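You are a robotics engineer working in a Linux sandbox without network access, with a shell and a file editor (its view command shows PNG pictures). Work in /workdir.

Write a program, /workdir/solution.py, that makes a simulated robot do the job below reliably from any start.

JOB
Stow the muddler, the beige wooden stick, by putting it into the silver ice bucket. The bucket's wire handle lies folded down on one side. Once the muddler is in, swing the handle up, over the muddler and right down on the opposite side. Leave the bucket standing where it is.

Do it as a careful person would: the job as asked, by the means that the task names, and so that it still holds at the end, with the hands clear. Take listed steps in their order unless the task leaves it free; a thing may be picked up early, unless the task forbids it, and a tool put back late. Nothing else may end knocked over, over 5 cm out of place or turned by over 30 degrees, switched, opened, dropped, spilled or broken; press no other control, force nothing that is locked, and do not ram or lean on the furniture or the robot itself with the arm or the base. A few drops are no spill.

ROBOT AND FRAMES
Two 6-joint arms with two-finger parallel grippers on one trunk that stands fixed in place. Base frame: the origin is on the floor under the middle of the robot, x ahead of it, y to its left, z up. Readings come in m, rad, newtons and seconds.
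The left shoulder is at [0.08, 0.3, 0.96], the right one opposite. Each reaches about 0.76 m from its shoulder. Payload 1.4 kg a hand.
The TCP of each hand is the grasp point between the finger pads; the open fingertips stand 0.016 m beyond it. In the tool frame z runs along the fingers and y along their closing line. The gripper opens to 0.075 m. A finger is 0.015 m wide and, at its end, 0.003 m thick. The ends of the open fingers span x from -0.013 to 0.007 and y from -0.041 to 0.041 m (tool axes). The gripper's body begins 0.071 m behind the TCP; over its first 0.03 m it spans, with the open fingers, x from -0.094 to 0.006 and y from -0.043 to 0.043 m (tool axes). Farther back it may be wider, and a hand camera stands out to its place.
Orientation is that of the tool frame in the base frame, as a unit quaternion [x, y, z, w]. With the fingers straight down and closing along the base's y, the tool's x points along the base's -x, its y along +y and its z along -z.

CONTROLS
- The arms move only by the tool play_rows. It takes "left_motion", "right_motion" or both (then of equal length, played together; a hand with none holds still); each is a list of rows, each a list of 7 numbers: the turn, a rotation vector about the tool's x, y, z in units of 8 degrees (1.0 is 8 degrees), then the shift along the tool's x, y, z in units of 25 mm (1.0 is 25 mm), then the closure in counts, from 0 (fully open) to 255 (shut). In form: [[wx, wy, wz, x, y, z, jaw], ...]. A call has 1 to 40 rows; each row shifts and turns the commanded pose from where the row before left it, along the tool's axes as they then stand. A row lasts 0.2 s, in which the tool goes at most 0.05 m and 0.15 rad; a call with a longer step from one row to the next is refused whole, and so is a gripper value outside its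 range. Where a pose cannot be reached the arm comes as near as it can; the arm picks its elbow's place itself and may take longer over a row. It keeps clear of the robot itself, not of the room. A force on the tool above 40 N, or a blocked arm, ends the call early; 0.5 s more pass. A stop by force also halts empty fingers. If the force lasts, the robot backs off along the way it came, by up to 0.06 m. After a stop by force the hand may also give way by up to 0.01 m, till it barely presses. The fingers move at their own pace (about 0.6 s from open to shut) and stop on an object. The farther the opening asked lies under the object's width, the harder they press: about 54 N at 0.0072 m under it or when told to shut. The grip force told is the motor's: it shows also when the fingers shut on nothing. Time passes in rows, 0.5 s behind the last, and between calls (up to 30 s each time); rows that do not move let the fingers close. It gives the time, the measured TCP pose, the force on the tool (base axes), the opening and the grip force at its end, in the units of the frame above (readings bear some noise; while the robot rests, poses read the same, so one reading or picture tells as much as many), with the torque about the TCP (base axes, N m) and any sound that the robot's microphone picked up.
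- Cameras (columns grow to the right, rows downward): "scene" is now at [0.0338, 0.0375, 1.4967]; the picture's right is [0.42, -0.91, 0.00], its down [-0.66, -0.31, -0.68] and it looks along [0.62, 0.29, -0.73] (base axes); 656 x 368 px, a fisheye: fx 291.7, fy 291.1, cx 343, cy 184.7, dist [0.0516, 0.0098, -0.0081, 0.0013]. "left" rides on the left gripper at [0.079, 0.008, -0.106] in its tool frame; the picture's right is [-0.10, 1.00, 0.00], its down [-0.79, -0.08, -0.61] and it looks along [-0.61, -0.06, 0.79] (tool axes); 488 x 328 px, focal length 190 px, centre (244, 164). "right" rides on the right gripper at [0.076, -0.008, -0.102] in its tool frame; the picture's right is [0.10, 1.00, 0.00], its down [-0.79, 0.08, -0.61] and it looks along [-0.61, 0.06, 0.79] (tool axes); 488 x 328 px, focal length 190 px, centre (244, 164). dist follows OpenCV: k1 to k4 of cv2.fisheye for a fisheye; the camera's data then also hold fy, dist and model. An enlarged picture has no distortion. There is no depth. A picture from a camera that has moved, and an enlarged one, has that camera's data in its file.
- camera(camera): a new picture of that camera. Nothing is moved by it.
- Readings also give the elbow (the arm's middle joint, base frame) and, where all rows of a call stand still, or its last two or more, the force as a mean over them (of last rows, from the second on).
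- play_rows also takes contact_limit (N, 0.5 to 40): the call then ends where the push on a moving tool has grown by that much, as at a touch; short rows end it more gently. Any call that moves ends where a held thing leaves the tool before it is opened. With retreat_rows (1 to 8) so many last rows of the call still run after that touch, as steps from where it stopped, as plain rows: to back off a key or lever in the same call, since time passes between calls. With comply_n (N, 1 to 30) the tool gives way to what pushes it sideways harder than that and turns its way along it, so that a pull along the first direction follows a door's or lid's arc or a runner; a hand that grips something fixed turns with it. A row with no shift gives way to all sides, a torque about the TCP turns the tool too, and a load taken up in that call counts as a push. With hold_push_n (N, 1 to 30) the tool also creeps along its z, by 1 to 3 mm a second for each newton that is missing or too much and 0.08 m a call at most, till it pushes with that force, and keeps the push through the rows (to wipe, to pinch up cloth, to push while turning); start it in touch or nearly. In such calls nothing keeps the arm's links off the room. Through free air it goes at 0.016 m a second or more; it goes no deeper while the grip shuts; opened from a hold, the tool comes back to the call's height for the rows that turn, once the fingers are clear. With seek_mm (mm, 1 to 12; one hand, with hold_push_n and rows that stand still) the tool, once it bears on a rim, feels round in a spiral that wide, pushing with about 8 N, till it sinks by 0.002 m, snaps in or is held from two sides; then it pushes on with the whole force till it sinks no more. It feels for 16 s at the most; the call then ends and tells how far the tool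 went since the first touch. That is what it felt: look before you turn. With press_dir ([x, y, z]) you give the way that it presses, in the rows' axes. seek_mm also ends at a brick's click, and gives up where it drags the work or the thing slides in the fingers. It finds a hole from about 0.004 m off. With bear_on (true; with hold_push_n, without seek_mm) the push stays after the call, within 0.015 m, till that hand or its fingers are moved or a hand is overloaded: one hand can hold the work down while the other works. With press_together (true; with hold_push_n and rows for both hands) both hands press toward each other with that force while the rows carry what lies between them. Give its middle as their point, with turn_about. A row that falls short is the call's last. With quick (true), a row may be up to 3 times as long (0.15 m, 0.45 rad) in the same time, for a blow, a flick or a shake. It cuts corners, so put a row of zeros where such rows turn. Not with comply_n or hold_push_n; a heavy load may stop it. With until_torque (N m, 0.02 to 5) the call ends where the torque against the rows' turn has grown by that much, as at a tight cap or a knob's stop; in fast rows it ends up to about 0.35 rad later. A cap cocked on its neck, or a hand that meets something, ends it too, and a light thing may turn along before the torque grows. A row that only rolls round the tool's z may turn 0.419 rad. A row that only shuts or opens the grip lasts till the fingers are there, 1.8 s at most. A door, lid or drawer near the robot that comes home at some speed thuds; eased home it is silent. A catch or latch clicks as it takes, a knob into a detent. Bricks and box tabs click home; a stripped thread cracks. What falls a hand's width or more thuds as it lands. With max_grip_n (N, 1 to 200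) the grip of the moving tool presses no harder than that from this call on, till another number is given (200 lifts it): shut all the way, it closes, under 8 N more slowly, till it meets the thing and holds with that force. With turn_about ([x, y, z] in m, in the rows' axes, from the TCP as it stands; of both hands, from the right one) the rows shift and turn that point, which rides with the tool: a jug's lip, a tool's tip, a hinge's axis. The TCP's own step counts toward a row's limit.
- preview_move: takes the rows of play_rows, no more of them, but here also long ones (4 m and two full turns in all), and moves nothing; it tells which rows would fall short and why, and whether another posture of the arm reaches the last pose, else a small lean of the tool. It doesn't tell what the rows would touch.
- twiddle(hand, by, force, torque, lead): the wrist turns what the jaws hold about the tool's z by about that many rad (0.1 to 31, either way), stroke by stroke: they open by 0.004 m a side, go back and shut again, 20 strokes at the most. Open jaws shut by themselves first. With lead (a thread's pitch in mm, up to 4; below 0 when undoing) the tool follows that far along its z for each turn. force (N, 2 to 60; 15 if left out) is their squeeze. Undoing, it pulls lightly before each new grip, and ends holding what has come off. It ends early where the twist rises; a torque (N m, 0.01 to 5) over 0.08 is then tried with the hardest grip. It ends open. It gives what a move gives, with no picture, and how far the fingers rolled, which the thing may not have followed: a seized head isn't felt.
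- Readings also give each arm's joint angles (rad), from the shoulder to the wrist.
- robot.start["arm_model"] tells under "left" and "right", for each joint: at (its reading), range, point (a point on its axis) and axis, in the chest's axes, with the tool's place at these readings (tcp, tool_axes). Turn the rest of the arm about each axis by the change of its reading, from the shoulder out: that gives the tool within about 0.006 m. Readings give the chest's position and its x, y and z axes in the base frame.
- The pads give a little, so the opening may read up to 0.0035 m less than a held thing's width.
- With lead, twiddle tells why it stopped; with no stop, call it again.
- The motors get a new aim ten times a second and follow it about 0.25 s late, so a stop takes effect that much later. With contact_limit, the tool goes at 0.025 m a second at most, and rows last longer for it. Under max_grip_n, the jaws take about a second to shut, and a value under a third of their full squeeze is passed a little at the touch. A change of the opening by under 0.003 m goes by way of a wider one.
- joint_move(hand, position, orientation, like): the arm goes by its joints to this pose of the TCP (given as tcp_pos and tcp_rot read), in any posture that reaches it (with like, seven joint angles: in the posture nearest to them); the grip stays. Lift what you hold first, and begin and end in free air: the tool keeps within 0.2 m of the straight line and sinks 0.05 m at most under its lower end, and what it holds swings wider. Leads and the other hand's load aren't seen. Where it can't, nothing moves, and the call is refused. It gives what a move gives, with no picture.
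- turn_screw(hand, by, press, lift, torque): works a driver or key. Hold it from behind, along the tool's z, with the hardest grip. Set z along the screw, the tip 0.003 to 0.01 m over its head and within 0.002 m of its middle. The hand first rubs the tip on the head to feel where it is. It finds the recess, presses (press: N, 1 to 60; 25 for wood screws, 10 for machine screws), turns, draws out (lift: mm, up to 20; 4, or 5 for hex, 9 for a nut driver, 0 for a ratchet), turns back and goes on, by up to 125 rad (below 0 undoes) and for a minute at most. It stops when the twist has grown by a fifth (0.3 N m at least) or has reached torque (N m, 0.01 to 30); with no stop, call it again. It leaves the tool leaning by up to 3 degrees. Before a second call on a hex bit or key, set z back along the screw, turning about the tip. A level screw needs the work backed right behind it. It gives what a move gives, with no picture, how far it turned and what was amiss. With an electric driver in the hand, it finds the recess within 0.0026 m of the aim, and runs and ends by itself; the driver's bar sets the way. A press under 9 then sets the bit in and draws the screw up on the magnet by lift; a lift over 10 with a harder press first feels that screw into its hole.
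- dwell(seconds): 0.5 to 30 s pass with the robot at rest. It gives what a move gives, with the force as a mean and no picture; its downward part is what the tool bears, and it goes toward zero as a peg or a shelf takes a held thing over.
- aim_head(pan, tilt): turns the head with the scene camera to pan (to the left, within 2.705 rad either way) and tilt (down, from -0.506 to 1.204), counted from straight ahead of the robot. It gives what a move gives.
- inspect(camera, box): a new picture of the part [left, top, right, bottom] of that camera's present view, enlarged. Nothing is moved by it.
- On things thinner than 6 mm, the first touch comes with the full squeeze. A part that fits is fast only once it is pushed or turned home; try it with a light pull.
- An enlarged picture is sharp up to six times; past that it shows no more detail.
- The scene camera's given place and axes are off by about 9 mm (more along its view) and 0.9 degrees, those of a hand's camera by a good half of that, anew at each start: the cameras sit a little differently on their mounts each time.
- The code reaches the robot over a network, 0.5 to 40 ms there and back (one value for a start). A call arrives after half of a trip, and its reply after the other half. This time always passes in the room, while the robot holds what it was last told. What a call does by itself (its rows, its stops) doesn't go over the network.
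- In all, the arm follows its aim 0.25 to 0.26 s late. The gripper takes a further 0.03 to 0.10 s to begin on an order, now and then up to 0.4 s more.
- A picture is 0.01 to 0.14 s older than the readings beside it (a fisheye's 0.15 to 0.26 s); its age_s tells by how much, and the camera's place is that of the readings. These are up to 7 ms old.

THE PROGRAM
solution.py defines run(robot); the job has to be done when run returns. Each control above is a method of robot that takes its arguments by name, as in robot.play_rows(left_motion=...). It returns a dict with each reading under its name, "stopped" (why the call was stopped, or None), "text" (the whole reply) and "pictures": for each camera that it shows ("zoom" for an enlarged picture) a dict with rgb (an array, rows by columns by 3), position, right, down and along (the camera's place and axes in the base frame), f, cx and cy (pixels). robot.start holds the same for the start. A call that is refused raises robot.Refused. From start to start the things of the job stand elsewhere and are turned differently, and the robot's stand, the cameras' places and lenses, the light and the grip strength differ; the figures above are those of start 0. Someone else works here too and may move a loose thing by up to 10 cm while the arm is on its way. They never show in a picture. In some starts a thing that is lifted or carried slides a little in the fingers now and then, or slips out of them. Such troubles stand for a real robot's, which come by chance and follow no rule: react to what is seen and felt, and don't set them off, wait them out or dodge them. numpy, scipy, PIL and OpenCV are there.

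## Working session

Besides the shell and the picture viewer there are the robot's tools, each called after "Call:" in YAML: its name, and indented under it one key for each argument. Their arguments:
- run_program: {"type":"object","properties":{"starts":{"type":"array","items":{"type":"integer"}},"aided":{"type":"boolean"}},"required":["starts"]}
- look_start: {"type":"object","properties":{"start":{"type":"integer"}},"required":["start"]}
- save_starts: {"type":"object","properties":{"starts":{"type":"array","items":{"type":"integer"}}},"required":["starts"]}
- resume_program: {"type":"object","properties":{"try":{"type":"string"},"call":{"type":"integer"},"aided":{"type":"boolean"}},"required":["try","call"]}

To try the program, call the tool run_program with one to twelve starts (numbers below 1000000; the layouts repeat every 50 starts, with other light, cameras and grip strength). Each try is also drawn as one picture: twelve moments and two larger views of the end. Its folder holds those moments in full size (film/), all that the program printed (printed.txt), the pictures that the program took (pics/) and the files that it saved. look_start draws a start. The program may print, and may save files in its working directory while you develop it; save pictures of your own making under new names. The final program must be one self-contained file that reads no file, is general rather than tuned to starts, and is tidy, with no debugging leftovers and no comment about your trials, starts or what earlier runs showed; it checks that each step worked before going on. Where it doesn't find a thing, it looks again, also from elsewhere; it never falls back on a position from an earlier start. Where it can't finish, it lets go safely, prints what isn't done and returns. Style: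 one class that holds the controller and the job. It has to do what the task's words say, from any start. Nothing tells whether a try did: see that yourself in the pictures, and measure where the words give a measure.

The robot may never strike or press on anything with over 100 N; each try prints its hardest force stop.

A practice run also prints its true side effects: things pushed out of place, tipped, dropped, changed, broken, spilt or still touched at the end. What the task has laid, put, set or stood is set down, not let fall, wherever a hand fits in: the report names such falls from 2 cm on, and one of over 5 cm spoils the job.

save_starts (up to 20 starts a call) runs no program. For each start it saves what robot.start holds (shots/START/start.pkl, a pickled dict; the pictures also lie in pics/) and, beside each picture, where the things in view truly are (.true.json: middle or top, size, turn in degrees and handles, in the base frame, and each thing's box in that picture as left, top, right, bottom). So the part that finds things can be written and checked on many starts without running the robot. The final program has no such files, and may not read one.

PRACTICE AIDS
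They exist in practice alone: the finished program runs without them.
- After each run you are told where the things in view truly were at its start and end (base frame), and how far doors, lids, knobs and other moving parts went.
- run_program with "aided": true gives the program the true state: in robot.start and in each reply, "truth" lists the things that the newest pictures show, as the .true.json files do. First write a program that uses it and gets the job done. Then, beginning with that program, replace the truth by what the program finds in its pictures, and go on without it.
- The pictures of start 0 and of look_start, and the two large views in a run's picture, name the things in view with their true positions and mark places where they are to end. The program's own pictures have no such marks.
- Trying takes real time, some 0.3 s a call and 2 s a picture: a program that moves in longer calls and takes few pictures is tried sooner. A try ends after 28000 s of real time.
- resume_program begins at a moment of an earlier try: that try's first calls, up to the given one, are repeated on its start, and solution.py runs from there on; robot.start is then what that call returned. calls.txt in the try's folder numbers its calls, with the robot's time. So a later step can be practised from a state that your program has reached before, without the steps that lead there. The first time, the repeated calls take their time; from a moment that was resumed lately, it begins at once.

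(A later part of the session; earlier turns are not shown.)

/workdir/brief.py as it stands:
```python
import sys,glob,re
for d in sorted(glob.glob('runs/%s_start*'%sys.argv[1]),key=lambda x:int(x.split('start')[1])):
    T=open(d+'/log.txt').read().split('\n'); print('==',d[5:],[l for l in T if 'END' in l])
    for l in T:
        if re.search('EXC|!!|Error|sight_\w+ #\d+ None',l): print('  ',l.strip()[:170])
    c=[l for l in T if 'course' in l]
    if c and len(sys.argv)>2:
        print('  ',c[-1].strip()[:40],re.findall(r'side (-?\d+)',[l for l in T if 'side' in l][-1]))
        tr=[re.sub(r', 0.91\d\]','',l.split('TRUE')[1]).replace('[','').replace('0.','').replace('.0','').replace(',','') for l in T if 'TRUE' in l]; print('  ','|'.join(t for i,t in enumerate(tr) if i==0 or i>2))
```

Call:
run_program:
  starts: [59,60,61,62,64,71,75,81]
  aided: true

```text
start 59: the program ran to its end; ended at 250 s after 103 calls; force stops 0; side effects: none; picture: runs/039_start59/film.png
truly, at the start (base frame, m): muddler middle [0.559, -0.264, 0.834], turned -110.0 degrees; ice bucket middle [0.584, 0.076, 0.915], turned -45.0 degrees; ice bucket handle middle [0.538, 0.031, 0.987], turned to 93.0 degrees (shut 93.0, open -93.0); jigger middle [0.78, -0.235, 0.864], turned -90.0 degrees; tumbler middle [0.795, -0.35, 0.866], turned -90.0 degrees; garnish dish middle [0.795, 0.33, 0.835], turned -88.0 degrees; top tool unit drawer middle [0.73, -0.122, 0.692], slid to 0.0 (shut 0.0, open 0.475); bar spoon middle [0.755, -0.043, 0.824], turned -88.0 degrees; tumbler middle [0.807, -0.47, 0.866], turned -90.0 degrees
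truly, at the end (base frame, m): muddler middle [0.582, 0.079, 0.905], turned -13.0 degrees; ice bucket middle [0.586, 0.078, 0.915], turned -44.0 degrees; ice bucket handle middle [0.63, 0.125, 0.987], turned to -93.0 degrees (shut 93.0, open -93.0); tumbler middle [0.795, -0.35, 0.866], turned -90.0 degrees; shot glass middle [0.785, 0.53, 0.85], turned -90.0 degrees; tumbler middle [0.807, -0.47, 0.866], turned -90.0 degrees; cocktail cherry middle [0.779, 0.298, 0.833], turned 60.0 degrees; garnish dish middle [0.795, 0.33, 0.835], turned -88.0 degrees; cocktail cherry middle [0.811, 0.4, 0.833], turned -90.0 degrees; jigger middle [0.78, -0.235, 0.864], turned -90.0 degrees; tumbler middle [0.795, -0.59, 0.866], turned -90.0 degrees; cocktail cherry middle [0.811, 0.332, 0.833], turned 10.0 degrees; shot glass middle [0.785, 0.61, 0.85], turned -90.0 degrees; cocktail cherry middle [0.811, 0.264, 0.833], turned 110.0 degrees
truly, parts that move: ice bucket handle turns from 93 (shut) to -93 (open) degrees: 93 at the start, -93 to 93 on the way, -93 at the end; top tool unit drawer slides from 0 (shut) to 475 (open) mm: 0 at the start, 0 to 0 on the way, 0 at the end; second tool unit drawer slides from 0 (shut) to 475 (open) mm: 0 at the start, 0 to 0 on the way, 0 at the end
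Done: the muddler is in the bucket and the handle lies on the other side.

start 60: the program ran to its end; ended at 315 s after 138 calls; force stops 0; side effects: none; picture: runs/039_start60/film.png
truly, at the start (base frame, m): muddler middle [0.589, -0.2, 0.834], turned 7.0 degrees; ice bucket middle [0.581, 0.099, 0.915], turned -44.0 degrees; ice bucket handle middle [0.536, 0.054, 0.987], turned to 93.0 degrees (shut 93.0, open -93.0); jigger middle [0.78, -0.335, 0.864], turned -90.0 degrees; top tool unit drawer middle [0.73, -0.222, 0.692], slid to 0.0 (shut 0.0, open 0.475); garnish dish middle [0.795, 0.23, 0.835], turned -88.0 degrees; shot glass middle [0.785, 0.43, 0.85], turned -90.0 degrees; cocktail cherry middle [0.811, 0.3, 0.833], turned -90.0 degrees; tumbler middle [0.795, -0.45, 0.866], turned -90.0 degrees; bar spoon middle [0.755, -0.033, 0.824], turned -88.0 degrees; cocktail cherry middle [0.811, 0.164, 0.833], turned 110.0 degrees; shot glass middle [0.785, 0.51, 0.85], turned -90.0 degrees
truly, at the end (base frame, m): muddler middle [0.581, 0.102, 0.902], turned 174.0 degrees; ice bucket middle [0.584, 0.105, 0.915], turned -42.0 degrees; ice bucket handle middle [0.626, 0.153, 0.987], turned to -93.0 degrees (shut 93.0, open -93.0); jigger middle [0.78, -0.335, 0.864], turned -90.0 degrees; tumbler middle [0.795, -0.45, 0.866], turned -90.0 degrees; shot glass middle [0.785, 0.43, 0.85], turned -90.0 degrees; shot glass middle [0.785, 0.51, 0.85], turned -90.0 degrees; tumbler middle [0.807, -0.57, 0.866], turned -90.0 degrees; cocktail cherry middle [0.779, 0.266, 0.833], turned -40.0 degrees; cocktail cherry middle [0.811, 0.3, 0.833], turned -90.0 degrees; round tray middle [0.665, 0.78, 0.832], turned -90.0 degrees
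truly, parts that move: ice bucket handle turns from 93 (shut) to -93 (open) degrees: 93 at the start, -93 to 93 on the way, -93 at the end; top tool unit drawer slides from 0 (shut) to 475 (open) mm: 0 at the start, 0 to 0 on the way, 0 at the end; second tool unit drawer slides from 0 (shut) to 475 (open) mm: 0 at the start, 0 to 0 on the way, 0 at the end; third tool unit drawer slides from 0 (shut) to 475 (open) mm: 0 at the start, 0 to 0 on the way, 0 at the end
Done: the muddler is in the bucket and the handle lies on the other side.

start 61: the program ran to its end; ended at 392 s after 150 calls; force stops 0; side effects: none; picture: runs/039_start61/film.png
truly, at the start (base frame, m): muddler middle [0.689, -0.199, 0.834], turned 2.0 degrees; ice bucket middle [0.588, 0.141, 0.915], turned -96.0 degrees; ice bucket handle middle [0.525, 0.149, 0.987], turned to 93.0 degrees (shut 93.0, open -93.0); jigger middle [0.78, -0.285, 0.864], turned -90.0 degrees; garnish dish middle [0.795, 0.28, 0.835], turned -88.0 degrees; top tool unit drawer middle [0.73, -0.172, 0.692], slid to 0.0 (shut 0.0, open 0.475); tumbler middle [0.795, -0.4, 0.866], turned -90.0 degrees; shot glass middle [0.785, 0.48, 0.85], turned -90.0 degrees
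truly, at the end (base frame, m): muddler middle [0.592, 0.139, 0.902], turned 175.0 degrees; ice bucket middle [0.595, 0.139, 0.915], turned -96.0 degrees; ice bucket handle middle [0.659, 0.133, 0.987], turned to -93.0 degrees (shut 93.0, open -93.0); ice cube middle [0.556, 0.122, 0.836], turned -149.0 degrees; ice cube middle [0.595, 0.139, 0.836], turned -89.0 degrees; ice cube middle [0.633, 0.158, 0.836], turned 30.0 degrees; shot glass middle [0.785, 0.48, 0.85], turned -90.0 degrees; cocktail cherry middle [0.779, 0.316, 0.833], turned -40.0 degrees; ice cube middle [0.591, 0.096, 0.836], turned -89.0 degrees; ice cube middle [0.63, 0.114, 0.836], turned -29.0 degrees; tumbler middle [0.795, -0.4, 0.866], turned -90.0 degrees; shot glass middle [0.785, 0.56, 0.85], turned -90.0 degrees; cocktail cherry middle [0.811, 0.35, 0.833], turned -90.0 degrees; jigger middle [0.78, -0.285, 0.864], turned -90.0 degrees; garnish dish middle [0.795, 0.28, 0.835], turned -88.0 degrees; tumbler middle [0.807, -0.52, 0.866], turned -90.0 degrees
truly, parts that move: ice bucket handle turns from 93 (shut) to -93 (open) degrees: 93 at the start, -93 to 93 on the way, -93 at the end; top tool unit drawer slides from 0 (shut) to 475 (open) mm: 0 at the start, 0 to 0 on the way, 0 at the end; second tool unit drawer slides from 0 (shut) to 475 (open) mm: 0 at the start, 0 to 0 on the way, 0 at the end; third tool unit drawer slides from 0 (shut) to 475 (open) mm: 0 at the start, 0 to 0 on the way, 0 at the end
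Done: the muddler is in the bucket and the handle lies on the other side.

start 62: the program ran to its end; ended at 387 s after 156 calls; force stops 0; side effects: none; picture: runs/039_start62/film.png
truly, at the start (base frame, m): muddler middle [0.602, -0.274, 0.834], turned 1.0 degrees; ice bucket middle [0.613, 0.081, 0.915], turned -100.0 degrees; ice bucket handle middle [0.55, 0.093, 0.987], turned to 93.0 degrees (shut 93.0, open -93.0); jigger middle [0.78, -0.285, 0.864], turned -90.0 degrees; garnish dish middle [0.795, 0.28, 0.835], turned -88.0 degrees; bar spoon middle [0.755, -0.096, 0.824], turned -88.0 degrees; top tool unit drawer middle [0.73, -0.172, 0.692], slid to 0.0 (shut 0.0, open 0.475); tumbler middle [0.795, -0.4, 0.866], turned -90.0 degrees; shot glass middle [0.785, 0.48, 0.85], turned -90.0 degrees
truly, at the end (base frame, m): muddler middle [0.614, 0.083, 0.902], turned 169.0 degrees; ice bucket middle [0.616, 0.081, 0.915], turned -100.0 degrees; ice bucket handle middle [0.679, 0.071, 0.987], turned to -93.0 degrees (shut 93.0, open -93.0); shot glass middle [0.785, 0.48, 0.85], turned -90.0 degrees; tumbler middle [0.795, -0.4, 0.866], turned -90.0 degrees; jigger middle [0.78, -0.285, 0.864], turned -90.0 degrees; cocktail cherry middle [0.779, 0.316, 0.833], turned -40.0 degrees; shot glass middle [0.785, 0.56, 0.85], turned -90.0 degrees; tumbler middle [0.807, -0.52, 0.866], turned -90.0 degrees; cocktail cherry middle [0.779, 0.248, 0.833], turned 60.0 degrees; garnish dish middle [0.795, 0.28, 0.835], turned -88.0 degrees; ice cube middle [0.575, 0.066, 0.836], turned -153.0 degrees; ice cube middle [0.616, 0.081, 0.836], turned -93.0 degrees; ice cube middle [0.653, 0.101, 0.836], turned 26.0 degrees; cocktail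 cherry middle [0.811, 0.282, 0.833], turned 10.0 degrees; tumbler middle [0.795, -0.64, 0.866], turned -90.0 degrees
truly, parts that move: ice bucket handle turns from 93 (shut) to -93 (open) degrees: 93 at the start, -93 to 93 on the way, -93 at the end; top tool unit drawer slides from 0 (shut) to 475 (open) mm: 0 at the start, 0 to 0 on the way, 0 at the end; second tool unit drawer slides from 0 (shut) to 475 (open) mm: 0 at the start, 0 to 0 on the way, 0 at the end; third tool unit drawer slides from 0 (shut) to 475 (open) mm: 0 at the start, 0 to 0 on the way, 0 at the end
Done: the muddler is in the bucket and the handle lies on the other side.

start 64: the program ran to its end; ended at 294 s after 110 calls; force stops 0; side effects: none; picture: runs/039_start64/film.png
truly, at the start (base frame, m): muddler middle [0.676, -0.216, 0.834], turned 117.0 degrees; ice bucket middle [0.615, 0.03, 0.915], turned -165.0 degrees; ice bucket handle middle [0.599, 0.092, 0.987], turned to 93.0 degrees (shut 93.0, open -93.0); jigger middle [0.83, -0.335, 0.864], turned -90.0 degrees; top tool unit drawer middle [0.78, -0.222, 0.692], slid to 0.0 (shut 0.0, open 0.475); bar spoon middle [0.805, -0.135, 0.824], turned -88.0 degrees
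truly, at the end (base frame, m): muddler middle [0.614, 0.031, 0.903], turned 164.0 degrees; ice bucket middle [0.615, 0.027, 0.915], turned -165.0 degrees; ice bucket handle middle [0.632, -0.035, 0.987], turned to -93.0 degrees (shut 93.0, open -93.0); jigger middle [0.83, -0.335, 0.864], turned -90.0 degrees; tumbler middle [0.845, -0.45, 0.866], turned -90.0 degrees; shot glass middle [0.835, 0.43, 0.85], turned -90.0 degrees; shot glass middle [0.835, 0.51, 0.85], turned -90.0 degrees
truly, parts that move: ice bucket handle turns from 93 (shut) to -93 (open) degrees: 93 at the start, -93 to 93 on the way, -93 at the end; top tool unit drawer slides from 0 (shut) to 475 (open) mm: 0 at the start, 0 to 0 on the way, 0 at the end; second tool unit drawer slides from 0 (shut) to 475 (open) mm: 0 at the start, 0 to 0 on the way, 0 at the end; third tool unit drawer slides from 0 (shut) to 475 (open) mm: 0 at the start, 0 to 0 on the way, 0 at the end
Done: the muddler is in the bucket and the handle lies on the other side.

start 71: the program ran to its end; ended at 278 s after 106 calls; force stops 0; side effects: none; picture: runs/039_start71/film.png
truly, at the start (base frame, m): muddler middle [0.661, -0.119, 0.834], turned 118.0 degrees; ice bucket middle [0.563, 0.196, 0.915], turned -14.0 degrees; ice bucket handle middle [0.547, 0.134, 0.987], turned to 93.0 degrees (shut 93.0, open -93.0); tumbler middle [0.795, -0.3, 0.866], turned -90.0 degrees; jigger middle [0.78, -0.185, 0.864], turned -90.0 degrees; tumbler middle [0.807, -0.42, 0.866], turned -90.0 degrees; top tool unit drawer middle [0.73, -0.072, 0.692], slid to 0.0 (shut 0.0, open 0.475)
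truly, at the end (base frame, m): muddler middle [0.559, 0.203, 0.903], turned 5.0 degrees; ice bucket middle [0.565, 0.202, 0.915], turned -17.0 degrees; ice bucket handle middle [0.583, 0.263, 0.987], turned to -93.0 degrees (shut 93.0, open -93.0); cocktail cherry middle [0.779, 0.416, 0.833], turned -40.0 degrees; garnish dish middle [0.795, 0.38, 0.835], turned -88.0 degrees; tumbler middle [0.807, -0.42, 0.866], turned -90.0 degrees; cocktail cherry middle [0.811, 0.45, 0.833], turned -90.0 degrees; tumbler middle [0.795, -0.54, 0.866], turned -90.0 degrees; cocktail cherry middle [0.811, 0.382, 0.833], turned 10.0 degrees; shot glass middle [0.785, 0.58, 0.85], turned -90.0 degrees; tumbler middle [0.795, -0.3, 0.866], turned -90.0 degrees; soda button middle [0.615, -0.79, 0.861], slid to -0.0 (shut 0.0, open 0.004); shot glass middle [0.785, 0.66, 0.85], turned -90.0 degrees
truly, parts that move: ice bucket handle turns from 93 (shut) to -93 (open) degrees: 93 at the start, -93 to 93 on the way, -93 at the end; top tool unit drawer slides from 0 (shut) to 475 (open) mm: 0 at the start, 0 to 0 on the way, 0 at the end; soda button slides from 0 (shut) to 4 (open) mm: -0 at the start, -0 to -0 on the way, -0 at the end; second tool unit drawer slides from 0 (shut) to 475 (open) mm: 0 at the start, 0 to 0 on the way, 0 at the end; third tool unit drawer slides from 0 (shut) to 475 (open) mm: 0 at the start, 0 to 0 on the way, 0 at the end; vodka push bar slides from 0 (shut) to 8 (open) mm: -0 at the start, -0 to -0 on the way, -0 at the end; dry gin push bar slides from 0 (shut) to 8 (open) mm: -0 at the start, -0 to -0 on the way, -0 at the end
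Done: the muddler is in the bucket and the handle lies on the other side.

start 75: the program ran to its end; ended at 308 s after 122 calls; force stops 0; side effects: none; picture: runs/039_start75/film.png
truly, at the start (base frame, m): muddler middle [0.669, -0.195, 0.834], turned 91.0 degrees; ice bucket middle [0.639, 0.148, 0.915], turned -14.0 degrees; ice bucket handle middle [0.623, 0.086, 0.987], turned to 93.0 degrees (shut 93.0, open -93.0); jigger middle [0.83, -0.285, 0.864], turned -90.0 degrees; top tool unit drawer middle [0.78, -0.172, 0.692], slid to 0.0 (shut 0.0, open 0.475)
truly, at the end (base frame, m): muddler middle [0.633, 0.15, 0.902], turned 143.0 degrees; ice bucket middle [0.639, 0.154, 0.915], turned -12.0 degrees; ice bucket handle middle [0.651, 0.216, 0.987], turned to -93.0 degrees (shut 93.0, open -93.0); shot glass middle [0.835, 0.48, 0.85], turned -90.0 degrees; cocktail cherry middle [0.829, 0.316, 0.833], turned -40.0 degrees; tumbler middle [0.845, -0.4, 0.866], turned -90.0 degrees; shot glass middle [0.835, 0.56, 0.85], turned -90.0 degrees
truly, parts that move: ice bucket handle turns from 93 (shut) to -93 (open) degrees: 93 at the start, -93 to 93 on the way, -93 at the end; top tool unit drawer slides from 0 (shut) to 475 (open) mm: 0 at the start, 0 to 0 on the way, 0 at the end; second tool unit drawer slides from 0 (shut) to 475 (open) mm: 0 at the start, 0 to 0 on the way, 0 at the end; third tool unit drawer slides from 0 (shut) to 475 (open) mm: 0 at the start, 0 to 0 on the way, 0 at the end
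Done: the muddler is in the bucket and the handle lies on the other side.

start 81: the program ran to its end; ended at 280 s after 112 calls; force stops 0; side effects: none; picture: runs/039_start81/film.png
truly, at the start (base frame, m): muddler middle [0.732, -0.173, 0.834], turned -108.0 degrees; ice bucket middle [0.652, 0.087, 0.915], turned 62.0 degrees; jigger middle [0.83, -0.335, 0.864], turned -90.0 degrees; top tool unit drawer middle [0.78, -0.222, 0.692], slid to 0.0 (shut 0.0, open 0.475)
truly, at the end (base frame, m): muddler middle [0.647, 0.094, 0.904], turned -31.0 degrees; ice bucket middle [0.65, 0.087, 0.915], turned 61.0 degrees; ice bucket handle middle [0.594, 0.117, 0.987], turned to -93.0 degrees (shut 93.0, open -93.0); shot glass middle [0.835, 0.43, 0.85], turned -90.0 degrees; shot glass middle [0.835, 0.51, 0.85], turned -90.0 degrees; jigger middle [0.83, -0.335, 0.864], turned -90.0 degrees; tumbler middle [0.845, -0.45, 0.866], turned -90.0 degrees; cocktail cherry middle [0.829, 0.266, 0.833], turned -40.0 degrees
truly, parts that move: top tool unit drawer slides from 0 (shut) to 475 (open) mm: 0 at the start, 0 to 0 on the way, 0 at the end; ice bucket handle turns from 93 (shut) to -93 (open) degrees: 93 at the start, -93 to 93 on the way, -93 at the end; second tool unit drawer slides from 0 (shut) to 475 (open) mm: 0 at the start, 0 to 0 on the way, 0 at the end; third tool unit drawer slides from 0 (shut) to 475 (open) mm: 0 at the start, 0 to 0 on the way, 0 at the end
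Done: the muddler is in the bucket and the handle lies on the other side.
```

```bash
cd /workdir && python3 -W ignore brief.py 039 1 | head -200
```

```text
== 039_start59 [' END t 250.2 calls 103']
   course 2.2 right 0.0 1 -68.0 [  40   40  ['-135']
    584 076 -44 0 93| 584 076 -44 0 93| 584 076 -44 0 93| 586 078 -45 0 54.8| 586 078 -44 0 -72| 586 078 -44 0 -93
== 039_start60 [' END t 314.5 calls 138']
   - sight_lying #30 None ('true', ([0.61, -0.285, 0.834], -10.0, 36), [0.0, 0.0]) 0.0s
   EXC stow RuntimeError('the muddler could not be picked up') 974
   !! 49 play_rows stopped in row 14 (right hand): the held thing left the tool; the commanded pose is now the measured one []
   EXC stow RuntimeError('a move of the right arm failed: the muddler slipped out of the fingers') 637
   course 2.6 right -15.0 1 -68.0 [  40   4 ['-133']
    581 099 -44 0 93| 581 099 -44 0 93| 581 099 -44 0 93| 583 102 -45 0 53.3| 583 105 -42 0 -58.9| 584 105 -42 0 -93
== 039_start61 [' END t 391.9 calls 150']
   EXC fold_over RuntimeError('the handle is not between the fingers') 1204
   course 1.7 left 0.0 1 -68.0 [  40   40   ['175']
    588 141 -96 0 93| 588 141 -96 0 93| 588 141 -96 0 93| 588 141 -96 0 93| 588 141 -96 0 93| 588 141 -96 0 93| 588 141 -96 0 93| 588 141 -96 0 93| 588 141 -96 0 93| 589 141 -96 0 53.2| 595 139 -96 0 -66.8| 595 139 -96 0 -93
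== 039_start62 [' END t 386.4 calls 156']
   - sight_lying #32 None ('true', ([0.613, -0.209, 0.834], 16.0, 36), [0.0, 0.0]) 0.1s
   EXC stow RuntimeError('the muddler could not be picked up') 974
   EXC fold_over RuntimeError('the handle is not between the fingers') 1204
   course 1.7 left 0.0 1 -68.0 [  40   40   ['171']
    613 081 -100 0 93| 613 081 -100 0 93| 613 081 -100 0 93| 613 081 -100 0 93| 613 081 -100 0 93| 613 081 -100 0 93| 613 081 -100 0 93| 613 081 -100 0 93| 613 081 -100 0 93| 615 081 -100 0 53.4| 615 081 -100 0 -79| 616 081 -100 0 -93
== 039_start64 [' END t 294.1 calls 110']
   - sight_bucket #69 None ('B [0.6185 0.0288] true ([0.615, 0.03, 0.915], 105.0, 0, 93.0) side 104 bias (array([-0.1, -0. ,  0. , -0.7, -0.6, -1.3]), np.float64(-1.4))', []
   course 2.4 left 15.0 -1 -68.0 [  40   40 ['104']
    615 03 -165 0 93| 615 03 -165 0 93| 615 03 -165 0 93| 615 03 -165 0 51.8| 615 03 -165 0 -65.9| 615 027 -165 0 -93
== 039_start71 [' END t 277.5 calls 106']
   course 3.3 left -15.0 1 -68.0 [  40   40 ['-106']
    563 196 -14 0 93| 563 196 -14 0 93| 563 196 -14 0 93| 563 197 -14 0 58| 565 202 -17 0 -65.4| 565 202 -17 0 -93
== 039_start75 [' END t 307.6 calls 122']
   - sight_lying #33 None ('true', ([0.761, -0.177, 0.834], 74.0, 36), [0.0, 0.0]) 0.1s
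   EXC stow RuntimeError('the muddler could not be picked up') 974
   - sight_bucket #78 None ('B [0.6403 0.1513] true ([0.639, 0.148, 0.915], -104.0, 0, 93.0) side -103 bias (array([ 0.8,  0.4, -0.5,  1.6, -1. ,  2.6]), np.float64(2.8))', 
   course 4.9 left -30.0 1 -68.0 [ 40  40   ['-103']
    639 148 -14 0 93| 639 148 -14 0 93| 639 148 -14 0 93| 64 151 -14 0 55.4| 639 155 -11 0 -64| 639 154 -12 0 -93
== 039_start81 [' END t 279.5 calls 112']
   - sight_bucket #89 None ('B [0.6535 0.099 ] true ([0.652, 0.087, 0.915], -28.0, 0, 93.0) side -28 bias (array([ 0.7, -0.4,  0.3, -2.5,  1.5, -1.9]), np.float64(-3.3))', [
   course 13.6 right -60.0 1 -68.0 [ 20  20 ['-28']
    652 087 62 0 93| 652 087 62 0 93| 652 087 62 0 93| 65 088 60 0 56.6| 65 087 61 0 -65.5| 65 087 61 0 -93
```

```bash
cd /workdir && wc -l src/*.py && cat mk.sh && cat src/a_head.py
```

```text
  504 src/a_head.py
  385 src/b_ctl.py
  433 src/c_job.py
  104 src/d_dbg.py
   34 src/x_pick.py
   23 src/x_reach.py
   12 src/x_rel.py
   23 src/x_see.py
 1518 total
#!/bin/bash
cd /workdir
if [ "$1" = final ]; then cat src/a_head.py src/b_ctl.py src/c_job.py > solution.py; else cat src/a_head.py src/b_ctl.py src/c_job.py src/d_dbg.py $1 > solution.py; fi
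cat src/a_head.py src/b_ctl.py src/c_job.py > job.py
python3 -m py_compile solution.py
"""Stows the muddler in the ice bucket, then swings the bucket's wire handle over to the other side.

The right hand lifts the muddler and passes it to the left, which holds it by one end and leans it
into the bucket. A fingertip then raises the handle, and a light pinch carries it over and down.
"""
from contextlib import suppress

import cv2
import numpy as np
from scipy import ndimage
from scipy.spatial.transform import Rotation

UP = np.array([0.0, 0.0, 1.0])
SIDE = {"left": 1, "right": -1}
OTHER = {"left": "right", "right": "left"}

# The arm: link lengths, joint ranges, and how far friction makes each joint trail its command.
UPPER, FORE, WRIST, HAND, OFFSET, BEND = 0.264, 0.2523, 0.074, 0.1663, 0.044, np.radians(13.76)
LOW = np.array([-2.5, -1.536, BEND + 0.32, -1.536, -1.536, -2.059])
HIGH = np.array([2.5, 2.059, 3.054, 1.536, 1.536, 2.059])
LAG = np.array([0.004, 0.012, 0.008, 0.009, 0.006, 0.005])

# How far the joint readings and a hand camera's depth may be off, and where each arm's estimates are kept.
BIAS_SPREAD, DEPTH_SPREAD = np.array([0.012, 0.013, 0.014, 0.035, 0.03, 0.045]), 0.004
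FIRST_STATE = {"left": 0, "right": 7}

# The gripper, in tool axes. FINGER_END is the outline of a finger's end, y counted from its pad.
OPEN, TIP = 0.075, 0.016
LENS, TO_TIPS = np.array([0.079, 0.0, -0.106]), np.array([-0.543, 0.0, 0.84])
FINGER_END = np.array([[0.006, 0, TIP], [0.006, 0.0028, TIP], [-0.005, 0, TIP],
                       [-0.045, 0, -0.025], [0.007, 0, -0.025], [0.007, 0.0125, -0.025]])
FINGER_ROOT = np.array([[-0.045, 0, -0.025], [0.007, 0, -0.025], [0.007, 0.014, -0.025],
                        [0.007, 0.025, -0.045], [0.007, 0.025, -0.085], [0.007, 0, -0.085],
                        [-0.094, 0, -0.06]])

# The things. Heights of the bucket's parts count from the handle's hinge.
COUNTER, HINGE, GLASSWARE_BEHIND_EDGE, GLASSWARE_TOP = 0.82, 0.99, 0.27, 0.92
RIM_RADIUS, RIM_TOP, BASE_RADIUS, BASE, WALL_SLOPE = 0.092, 0.0195, 0.0797, -0.168, 0.05
WIRE_RADIUS, FOLDED = 0.101, np.radians(93)
LENGTH = 0.205
PROFILE = np.array([[0, 0.013], [0.002, 0.0141], [0.011, 0.014], [0.036, 0.0102],
                    [0.112, 0.0085], [0.195, 0.0113], [LENGTH, 0.007]])

# How the work is done. The muddler's foot goes near the far wall, so that its top stays under the handle.
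PICK_GAP, END_HOLD = 0.048, 0.022
FOOT_OUT, OVER_ICE, ON_FLOOR = 0.06, 0.868, 0.826
SWING = np.radians([103, 93, 82, 73, 64, 55, 48, 32, 16, 0, -15, -30, -42, -52, -60, -68])
PINCH_AT, OVERLAP = np.radians(49), 0.0037


# ------------------------------------------------------------------------------------ geometry

def dot(a, b):
    return np.sum(a * b, axis=-1)


def norm(v):
    return np.linalg.norm(v, axis=-1)


def unit(v):
    return v / (norm(v)[..., None] + 1e-12)


def level(azimuth):
    """The level unit vector of an azimuth."""
    return np.stack([np.cos(azimuth), np.sin(azimuth), np.zeros(np.shape(azimuth))], -1)


def turned(a, b, angle):
    """Vector a turned by an angle toward b, which is square to it."""
    return a * np.cos(angle)[..., None] + b * np.sin(angle)[..., None]


def axes_from(x, z):
    return np.stack([x, np.cross(z, x), z], -1)


def pointing(yaw, pitch, roll):
    """Tool axes by pitch below level; at roll 0 the hand camera is underneath."""
    z, x = turned(level(yaw), -UP, pitch), turned(-UP, -level(yaw), pitch)
    return axes_from(turned(x, np.cross(z, x), roll), z)


def around(axis, spin):
    """Axes whose z is the given one, spun about it from the lie in which x is nearest to down."""
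    x = unit(axis * axis[..., 2:] - UP)
    return axes_from(turned(x, np.cross(axis, x), spin), axis)


def held_as(slant):
    """Tool axes, in the axes of a stick that points that far from the fingers toward the camera."""
    zero = np.zeros(np.shape(slant))
    return axes_from(np.stack([np.cos(slant), zero, np.sin(slant)], -1),
                     np.stack([-np.sin(slant), zero, np.cos(slant)], -1))


def combinations(*ranges):
    return [values.ravel() for values in np.meshgrid(*ranges, indexing="ij")]


def degrees(first, last, step):
    return np.radians(np.arange(first, last + 0.1, step))


def carried(position, axes, points):
    """Points given in tool axes, in the base frame, for one pose or many."""
    return position[..., None, :] + points @ np.swapaxes(axes, -1, -2)


def forward(hand, joints):
    """TCP, tool axes and the places of elbow and wrist joints."""
    base, shoulder, elbow, pitch, yaw, roll = np.moveaxis(joints, -1, 0)
    ahead, total = level(base), shoulder + elbow + pitch
    at_elbow = [0.06, 0.3 * SIDE[hand], 0.96] + 0.02 * ahead + UPPER * turned(UP, ahead, shoulder)
    at_pitch = at_elbow + FORE * turned(UP, ahead, shoulder + elbow - BEND)
    at_yaw = at_pitch + WRIST * turned(UP, ahead, total)
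    z, x = turned(turned(UP, ahead, total), np.cross(UP, ahead), yaw), turned(ahead, -UP, total)
    x = turned(x, np.cross(z, x), roll)
    return at_yaw + HAND * z + OFFSET * x, axes_from(x, z), (at_elbow, at_pitch, at_yaw)


def inverse(hand, position, axes):
    """Joints for a pose; out of reach, the elbow comes out straighter than its range allows."""
    x, z = axes[..., 0], axes[..., 2]
    wrist = position - HAND * z - OFFSET * x - [0.06, 0.3 * SIDE[hand], 0.96]
    base = np.arctan2(wrist[..., 1], wrist[..., 0])
    ahead = level(base)
    yaw = np.arcsin(np.clip(dot(z, np.cross(UP, ahead)), -1, 1))
    total = (np.arctan2(dot(z, ahead), z[..., 2]) + np.pi / 2) % (2 * np.pi) - np.pi / 2
    out, up = dot(wrist, ahead) - 0.02 - WRIST * np.sin(total), wrist[..., 2] - WRIST * np.cos(total)
    bend = np.arccos(np.clip((out**2 + up**2 - UPPER**2 - FORE**2) / (2 * UPPER * FORE), -1, 1))
    shoulder = np.arctan2(out, up) - np.arctan2(FORE * np.sin(bend), UPPER + FORE * np.cos(bend))
    unrolled = turned(ahead, -UP, total)
    roll = np.arctan2(dot(np.cross(unrolled, x), z), dot(unrolled, x))
    return np.stack(np.broadcast_arrays(base, shoulder, bend + BEND, total - shoulder - bend - BEND,
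                                        yaw, roll), -1)


def hand_points(gap):
    """Points that outline a hand with its camera, in tool axes; the first four are the fingertips."""
    points = [(x, side * (gap / 2 + 0.002), TIP) for x in (-0.005, 0.006) for side in (-1, 1)]
    for z, flank, thickness in ((0.004, -0.016, 0.006), (-0.012, -0.032, 0.009), (-0.033, -0.055, 0.018),
                                (-0.05, -0.08, 0.024), (-0.07, -0.094, 0.024)):
        points += [(x, side * (gap / 2 + thickness), z) for side in (-1, 1)
                   for x in np.linspace(flank, 0.007, int(-flank / 0.025) + 2)]
    points += [(x, y, z) for x in (-0.094, -0.06, -0.027, 0.007) for y in (-0.044, 0, 0.044)
               for z in (-0.072, -0.1)]
    points += [(x - OFFSET, y, z) for x, y, _ in 0.03 * level(degrees(0, 300, 60)) for z in (-0.13, -0.17)]
    points += [(x, 0, -0.113) for x in (0.02, 0.04, 0.06)]
    points += [(0.086 + x, y, z - 0.115) for x, z, _ in 0.016 * level(degrees(0, 270, 90))
               for y in (-0.018, 0.018)]
    return np.array(points)


def stick_points(stick):
    middle, axis = stick
    return middle + np.linspace(-0.095, 0.095, 11)[:, None] * axis


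def nearest(points, others):
    """The distance from each point to the nearest of the others."""
    squares = dot(points, points)[..., None] - 2 * points @ np.swapaxes(others, -1, -2)
    return np.sqrt(np.maximum((squares + dot(others, others)[..., None, :]).min(-1), 0))


def wire_points(side, tilt, along):
    """Points of the handle from the hinge's middle, and its direction there; tilt 0 is upright."""
    hinge, apex = np.cross(UP, level(side)), turned(UP, level(side), tilt)
    return WIRE_RADIUS * turned(apex, hinge, along), turned(hinge, -apex, along)


def pick_pose(stick, end, station, slant, tilt):
    """The hand astride the lying muddler, its lower finger close by and down at the counter."""
    free = np.multiply.outer(end, stick[1])
    frame = around(free, tilt + np.pi * (slant > 0))
    axes, rising = frame @ held_as(slant), frame[..., 0] * np.sign(frame[..., 2:, 0])
    position = stick[0] + free * station[..., None]
    lowest = carried(position, axes, hand_points(PICK_GAP)[:12])[..., 2].min(-1) - (stick[0][2] - 0.013)
    return position - rising * (lowest / rising[..., 2])[..., None], axes, rising


def end_pose(stick, end, slant, spin):
    """The hand that pinches one end of the muddler."""
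    free = stick[1] * end[..., None]
    return stick[0] + free * (LENGTH / 2 - END_HOLD), around(-free, spin) @ held_as(slant)


def entry_pose(hold, share, azimuth, spin, first_lean, last_lean):
    """The hand, from the hinge's middle, a share of the way on which it leans the muddler into the bucket."""
    middle, axis = hold
    axis = axis * np.sign(middle @ axis)
    down = turned(-UP, level(azimuth), first_lean + (last_lean - first_lean) * share)
    axes = around(down, spin) @ around(axis, np.array(0.0)).T
    foot = level(azimuth) * np.interp(share, [0, 0.8], [-0.03, FOOT_OUT])[..., None]
    foot = foot + UP * (np.interp(share, [0, 0.8, 1], [HINGE + 0.055, OVER_ICE, ON_FLOOR]) - HINGE)[..., None]
    return foot - axes @ (middle + axis * LENGTH / 2), axes


def handle_gap(tilt):
    return np.interp(tilt, np.radians([50, 80]), [0.012, 0.06]) * (tilt > PINCH_AT)


def handle_pose(side, along, flip, tilt, roll, skew, overlap=OVERLAP):
    """The hand, from the hinge's middle, with the wire on its lower fingertip or, later, in its pinch.

    roll turns it about the wire from pointing at the hinge's middle, skew about its closing line.
    The fingertip reaches only by the overlap past the wire until it has cleared the rim.
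    """
    below = np.maximum(tilt - FOLDED, 0)
    point, tangent = wire_points(side, tilt - below, along)
    inward, onward = -unit(point), turned(-level(side), UP, tilt - below)
    fingers, closing = turned(inward, -onward, roll), turned(onward, inward, roll)
    z = turned(fingers, tangent, skew)
    x = flip * np.cross(closing, z)
    slope = np.clip(roll, -0.2, 0.9)[..., None]
    corner = TIP * z + x * (0.0005 + 0.0055 * np.clip(3 * dot(x, fingers), -1, 1))[..., None]
    shallow = corner - fingers * (overlap + 0.002 * np.sin(slope)) / np.cos(slope)
    height = WIRE_RADIUS * np.cos(along) * np.cos(np.maximum(tilt, PINCH_AT))
    wire = shallow + np.interp(height, [0.029, 0.055], [0, 1])[..., None] * (0.002 * z - 0.004 * x - shallow)
    wire = wire - closing * np.maximum(handle_gap(tilt) / 2 - 0.002, 0)[..., None]
    return point - wire - UP * (WIRE_RADIUS * below)[..., None], axes_from(x, z)


# -------------------------------------------------------------------------------------- vision

def project(picture, points):
    x, y, z = (dot(points - picture["position"], picture[name]) for name in ("right", "down", "along"))
    scale = 1 / np.maximum(z, 1e-3)
    if "dist" in picture:
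        off_axis = np.hypot(x, y) + 1e-9
        angle = np.arctan2(off_axis, z)
        scale = angle * np.polyval([*picture["dist"][::-1], 1], angle**2) / off_axis
    return np.stack([picture["cx"] + picture["f"] * x * scale,
                     picture["cy"] + picture.get("fy", picture["f"]) * y * scale], -1)


def rays(picture, pixels):
    x = (pixels[:, :1] - picture["cx"]) / picture["f"]
    y = (pixels[:, 1:] - picture["cy"]) / picture.get("fy", picture["f"])
    z = 1.0
    if "dist" in picture:
        angle = bent = np.hypot(x, y) + 1e-9
        for _ in range(8):
            angle = bent / np.polyval([*picture["dist"][::-1], 1], angle**2)
        z = bent / np.tan(angle)
    return unit(x * picture["right"] + y * picture["down"] + z * picture["along"])


def sample(image, pixels):
    return ndimage.map_coordinates(image, [pixels[..., 1] - 0.5, pixels[..., 0] - 0.5], order=1, cval=np.nan)


def brightness(picture):
    """Log brightness, blank where the camera's own gripper is in the way."""
    grey = picture["rgb"].astype(np.float32).mean(-1)
    image = np.log(ndimage.gaussian_filter(grey, 0.6) + 0.25 * np.percentile(grey, 90) + 1)
    return np.where(picture.get("gripper", False), np.nan, image)


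def white_point(picture):
    """The camera's colour cast, from a picture that is mostly counter."""
    colours = ndimage.uniform_filter(picture["rgb"].astype(np.float32), (5, 5, 1)).reshape(-1, 3)
    colours = colours[colours.max(1) < 245]
    colours = colours[colours.mean(1) >= np.percentile(colours.mean(1), 65)]
    return np.median(colours / colours.mean(1, keepdims=True), 0)


def best_offsets(response, steps, width):
    """For each row the place and height of its highest peak, nearer ones preferred."""
    response = np.nan_to_num(response)
    at = np.clip((response * np.exp(-0.5 * (steps / width)**2)).argmax(1), 1, len(steps) - 2)
    before, peak, after = (response[np.arange(len(at)), at + k] for k in (-1, 0, 1))
    fine = np.clip(0.5 * (after - before) / np.maximum(2 * peak - before - after, 1e-6), -1, 1)
    return steps[at] + fine * (steps[1] - steps[0]), np.where((before > 0) & (after > 0), peak, 0)


def fingertip_shift(picture, position, axes, gap):
    """How far the hand camera is from its given place, judged by the fingertips; None if unclear."""
    image, corner = brightness(picture), np.array([30, 16])
    tips, pixels = [], []
    for side in (-1, 1):
        finger = carried(position, axes, (FINGER_END + [0, gap / 2 + 0.001, 0]) * [1, side, 1])
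        outline = project(picture, finger)
        outline = np.round((outline - outline[0] + corner - 0.5) * 16).astype(np.int32)
        pattern = cv2.fillConvexPoly(np.full((64, 60), 255, np.uint8), cv2.convexHull(outline), 0, cv2.LINE_AA, 4)
        match = cv2.matchTemplate(image.astype(np.float32), pattern.astype(np.float32), cv2.TM_CCOEFF_NORMED)
        _, likeness, _, at = cv2.minMaxLoc(match)
        if likeness < 0.8:
            return None
        tips.append(finger[0])
        pixels.append(at + corner)
    sight = rays(picture, np.array(pixels, float))
    across = np.eye(3) - sight[:, :, None] * sight[:, None]
    lens = np.linalg.solve(across.sum(0), np.einsum("nij,nj->i", across, tips))
    miss = norm(np.einsum("nij,nj->ni", across, tips - lens)).max()
    shift = (lens - picture["position"]) @ axes
    return shift if miss < 0.002 and norm(shift) < 0.025 else None


def rim_outline(eye, count):
    """The rim's points and their normals, which lead from the dark inside to the bright outside."""
    out = level(np.arange(count) * 2 * np.pi / count)
    points = RIM_RADIUS * out + RIM_TOP * UP
    return points, unit(np.cross(points - eye, np.cross(UP, out)))


def wall_outline(eye):
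    """Points and normals of the wall's two sides and of the base's near edge."""
    cone = BASE_RADIUS + WALL_SLOPE * (eye[2] - BASE)
    if norm(eye[:2]) < cone + 0.03:
        return np.zeros((0, 3)), np.zeros((0, 3))
    facing, half = np.arctan2(eye[1], eye[0]), np.arccos(cone / norm(eye[:2]))
    side, rise = combinations([-1, 1], np.linspace(0.01, 0.13, 14))
    out, near = level(facing + side * half), level(facing + np.linspace(-0.85, 0.85, 20) * half)
    wall = out * (BASE_RADIUS + WALL_SLOPE * rise)[:, None] + UP * (BASE + rise)[:, None]
    base = near * BASE_RADIUS + UP * BASE
    return np.vstack([wall, base]), np.vstack([out, unit(np.cross(base - eye, np.cross(UP, near)))])


def behind_bucket(eye, points):
    way = points + np.linspace(0.003, 0.2, 50)[:, None, None] * unit(eye - points)
    height = way[..., 2]
    return ((height < RIM_TOP + 0.002) & (norm(way[..., :2]) < np.where(height > 0.006, 0.096, 0.089))).any(0)


def likeliest_bucket(picture, centres):
    """Of many places for the hinge's middle, the one whose rim shows the most contrast."""
    image = brightness(picture)
    points, normals = rim_outline(picture["position"] - centres.mean(0), 48)
    inside, outside = (sample(image, project(picture, centres[:, None] + points + way * normals))
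                       for way in (-0.004, 0.004))
    return centres[np.clip(np.nan_to_num(outside - inside), -0.3, 0.45).mean(1).argmax()]


def fit_bucket(picture, expected, spread, start, side=None):
    """Fits rim, wall and folded handle to the picture's edges.

    Gives the shift and turn from the expected place, their covariance and the rim's share that fits.
    """
    image, change, prior = brightness(picture), np.r_[start - expected, 0, 0, 0], np.linalg.inv(spread)
    coarse = 6 if picture["f"] < 400 else 12
    for width in np.r_[np.geomspace(coarse, 1.5, 6), 1.5, 1.5]:
        centre, tilt = expected + change[:3], Rotation.from_rotvec(change[3:]).as_matrix()
        eye = (picture["position"] - centre) @ tilt
        parts = [rim_outline(eye, 120), wall_outline(eye)]
        if side is not None:
            wire, direction = wire_points(side, FOLDED, degrees(-78, 78, 3))
            shown = ~behind_bucket(eye, wire)
            parts.append((wire[shown], unit(np.cross(wire - eye, direction))[shown]))
        kind = np.concatenate([np.full(len(part[0]), k) for k, part in enumerate(parts)])
        points, normals = (np.vstack(column) @ tilt.T for column in zip(*parts))
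        pixel = norm(centre + points - picture["position"]) / picture["f"]
        steps = np.arange(-round(2 * width + 7), round(2 * width + 7) + 0.1, 0.5)
        across = (centre + points)[:, None] + normals[:, None] * (pixel[:, None] * steps)[..., None]
        cuts = sample(image, project(picture, across))
        response = np.roll(cuts, -2, 1) - np.roll(cuts, 2, 1)
        response[kind == 1] = 3 * np.abs(response[kind == 1])
        for i in np.flatnonzero(kind == 2):
            half = round(0.004 / pixel[i] + 2)
            core = ndimage.uniform_filter1d(np.nan_to_num(cuts[i], nan=9), half | 1)
            response[i] = np.minimum(np.roll(cuts[i], half), np.roll(cuts[i], -half)) - core
        response[:, np.abs(steps) > 2 * width] = 0
        offsets, strength = best_offsets(response, steps, width)
        trust = np.clip(strength / 0.25, 0, 1) * np.where(kind == 0, 1, 0.6)
        slopes, step = np.hstack([normals, np.cross(points, normals)]) / pixel[:, None], np.zeros(6)
        for _ in range(4):
            weights = trust / (1 + ((offsets - slopes @ step) / (0.45 * width))**2) / 3
            information = slopes.T @ (slopes * weights[:, None]) + prior
            step = np.linalg.solve(information, slopes.T @ (weights * offsets) - prior @ change)
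        change += step
    shown = (kind == 0) & np.isfinite(cuts[:, len(steps) // 2])
    fitting = shown & (trust > 0.15) & (np.abs(offsets - slopes @ step) < 1.2)
    return change, np.linalg.inv(information), fitting.sum() / max(shown.sum(), 50)


def wire_evidence(picture, centre, turn):
    """For every second degree around the bucket: 1 where folded wire shows, -1 where none does."""
    out, tilt = level(degrees(0, 358, 2)), Rotation.from_rotvec(turn).as_matrix()
    eye, points = (picture["position"] - centre) @ tilt, WIRE_RADIUS * out - 0.003 * UP
    normals = unit(np.cross(points - eye, np.cross(UP, out)))
    across = points[:, None] + normals[:, None] * np.linspace(-0.004, 0.004, 17)[:, None]
    cuts = sample(brightness(picture), project(picture, centre + across @ tilt.T))
    roughness = np.abs(cuts[:, :-4] + cuts[:, 4:] - 2 * cuts[:, 2:-2]).mean(1)
    return np.where(behind_bucket(eye, points), 0, np.nan_to_num(np.clip(roughness / 0.06 - 1, -1, 1)))


def handle_side(evidence):
    """The azimuth of the half circle that best matches the evidence of wire, and the agreement."""
    azimuths = degrees(0, 358, 2)
    inside = np.clip(np.cos(azimuths[:, None] - azimuths) * 15 + 0.7, -1, 1)
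    agreement = inside @ evidence / (np.abs(evidence).sum() + 1e-9)
    best = agreement > agreement.max() - 0.004
    return np.angle(np.exp(1j * azimuths[best]).sum()), agreement.max()


def counter_edge(picture, bucket):
    """How far ahead the counter begins, found where its bright slab meets the dark cabinet."""
    x, y = np.meshgrid(bucket[0] + np.arange(-0.3, 0, 0.003), np.linspace(-0.3, 0.3, 60))
    pixels = project(picture, np.stack([x, y, np.full(x.shape, COUNTER - 0.035)], -1))
    profile = np.median(np.nan_to_num(sample(picture["rgb"].mean(-1), pixels)), 0)
    return x[0, 3 + np.argmax(profile[6:] - profile[:-6])]


def wood_patches(picture):
    """Numbered patches of the colour of wood, with images of how warm and how pure each pixel's colour is."""
    colours = ndimage.gaussian_filter(picture["rgb"] / picture["white"], (0.7, 0.7, 0))
    red, green, blue = np.moveaxis(colours, -1, 0)
    hue, purity = (green - blue) / np.maximum(red - blue, 1), (red - blue) / (red + 12)
    wood = (purity > 0.3) & (hue > 0.3) & (hue < 0.8)
    return ndimage.label(ndimage.binary_opening(wood))[0], red - blue, purity


def patch_outline(patch, warmth, purity):
    """The patches' edge to a fraction of a pixel, but not where it fades into the wood's tinted shadow."""
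    found, sharpness = [np.zeros((1, 2))], [[0.0]]
    for contour in cv2.findContours(patch.astype(np.uint8), cv2.RETR_EXTERNAL, cv2.CHAIN_APPROX_NONE)[0]:
        edge = ndimage.gaussian_filter1d(contour[:, 0] + 0.5, 1.5, axis=0, mode="wrap")
        normals = unit(np.roll(edge, -1, 0) - np.roll(edge, 1, 0))[:, ::-1] * [-1, 1]
        steps = np.arange(-4, 4.1, 0.5)
        cuts = sample(warmth, edge[:, None] + normals[:, None] * steps[:, None])
        offsets, strength = best_offsets(cuts[:, :-2] - cuts[:, 2:], steps[1:-1], 3)
        found.append(edge + normals * offsets[:, None])
        fall = sample(purity, found[-1] - 2 * normals) - sample(purity, found[-1] + 2 * normals)
        sharpness.append(np.nan_to_num(fall) * (strength > 0))
    sharpness = np.concatenate(sharpness)
    return np.vstack(found)[sharpness > max(0.6 * np.percentile(sharpness, 80), 0)]


def misses(eye, sight, middle, axis):
    """The angle by which each ray passes the muddler's surface; below 0 where it goes through."""
    offset = eye - middle + axis * LENGTH / 2
    along, toward = (sight @ axis)[:, None], (sight @ offset)[:, None]

    def distance(depth):
        station = offset @ axis + depth * along
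        radius = np.sqrt(np.maximum(offset @ offset + 2 * depth * toward + depth**2 - station**2, 0))
        return np.maximum(radius - np.interp(station, *PROFILE.T), np.maximum(-station, station - LENGTH))

    span = norm(stick_points((middle, axis)) - eye)
    depths, step = np.linspace(span.min() - 0.03, span.max() + 0.03, 60, retstep=True)
    depth = depths[distance(depths).argmin(1)]
    return distance(depth[:, None] + np.linspace(-step, step, 15)).min(1) / depth


def fit_stick(picture, stick, spread, reach):
    """Fits the muddler (middle, axis from head to tail) to the wood within reach of that guess.

    spread is the guess's uncertainty in place, height, heading and slope. Gives it with the share that fits.
    """
    labels, *colours = wood_patches(picture)
    near, guess = np.zeros(labels.shape, np.uint8), stick_points(stick)
    for pixel, depth in zip(project(picture, guess), norm(guess - picture["position"])):
        cv2.circle(near, tuple(np.clip(pixel, -9999, 9999).astype(int)), int(picture["f"] * reach / depth), 1, -1)
    sizes, overlaps = np.bincount(labels.ravel()), np.bincount(labels.ravel(), near.ravel())
    overlaps[0] = 0
    wanted = (overlaps > max(30, 0.04 * overlaps.max())) & (overlaps > 0.3 * sizes)
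    edge = patch_outline(wanted[labels], *colours)
    blocked = np.zeros(labels.shape) + picture.get("gripper", 0)
    blocked[:3] = blocked[-3:] = blocked[:, :3] = blocked[:, -3:] = 1
    edge = edge[sample(blocked, edge) == 0]
    if len(edge) < 40:
        return stick, 0.0
    sight = rays(picture, edge[::max(1, len(edge) // 150)])
    sideways = unit(np.cross(stick[1], UP + [0.01, 0.02, 0]))
    upward = np.cross(sideways, stick[1])

    def placed(change):
        return stick[0] + change[:3], unit(stick[1] + change[3] * sideways + change[4] * upward)

    def off_axis(change):
        middle, axis = placed(change)
        return sight @ unit(np.cross(middle - picture["position"], axis)) * picture["f"]

    def off_surface(change):
        return misses(picture["position"], sight, *placed(change)) * picture["f"]

    prior, fits = 1 / np.array([spread[0], *spread])**2, []
    for centring_steps, slid in ((0, 0), (3, 0), (2, -2.5), (2, 2.5)):
        change = np.r_[slid * spread[0] * stick[1], 0, 0]
        for number, width in enumerate(np.geomspace(0.2 * picture["f"], 1, 18)):
            errors = off_axis if number < centring_steps else off_surface
            error = errors(change)
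            slopes = np.stack([(errors(change + h) - error) / h.sum() for h in np.diag([3e-4] * 3 + [3e-3] * 2)], 1)
            weights = 1 / ((1 + (error / width)**2) * max(0.3 * width, 2))**2
            change -= np.linalg.solve(slopes.T @ (slopes * weights[:, None]) + np.diag(prior),
                                      slopes.T @ (weights * error) + prior * change)
        fits.append((placed(change), float(np.mean(np.abs(off_surface(change)) < 1))))
    return max(fits, key=lambda fit: fit[1])


def lying_sticks(picture):
    """Long narrow patches of wood, taken to lie on the counter, the likeliest first."""
    labels, found = wood_patches(picture)[0], []
    for number in np.flatnonzero(np.bincount(labels.ravel()) > 40)[1:]:
        sight = rays(picture, np.argwhere(labels == number)[:, ::-1] + 0.5)
        if sight[:, 2].max() > -0.2:
            continue
        points = picture["position"] + sight * (COUNTER + 0.013 - picture["position"][2]) / sight[:, 2:]
        axes = np.linalg.svd(points - points.mean(0), full_matrices=False)[2]
        length, width, _ = np.ptp(points @ axes.T, axis=0)
        if 0.09 < length < 0.28 and width < 0.05 and norm(points.mean(0)[:2]) < 1.1:
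            found.append((abs(length - LENGTH), (points.mean(0), axes[0])))
    return [stick for _, stick in sorted(found, key=lambda entry: entry[0])]
```

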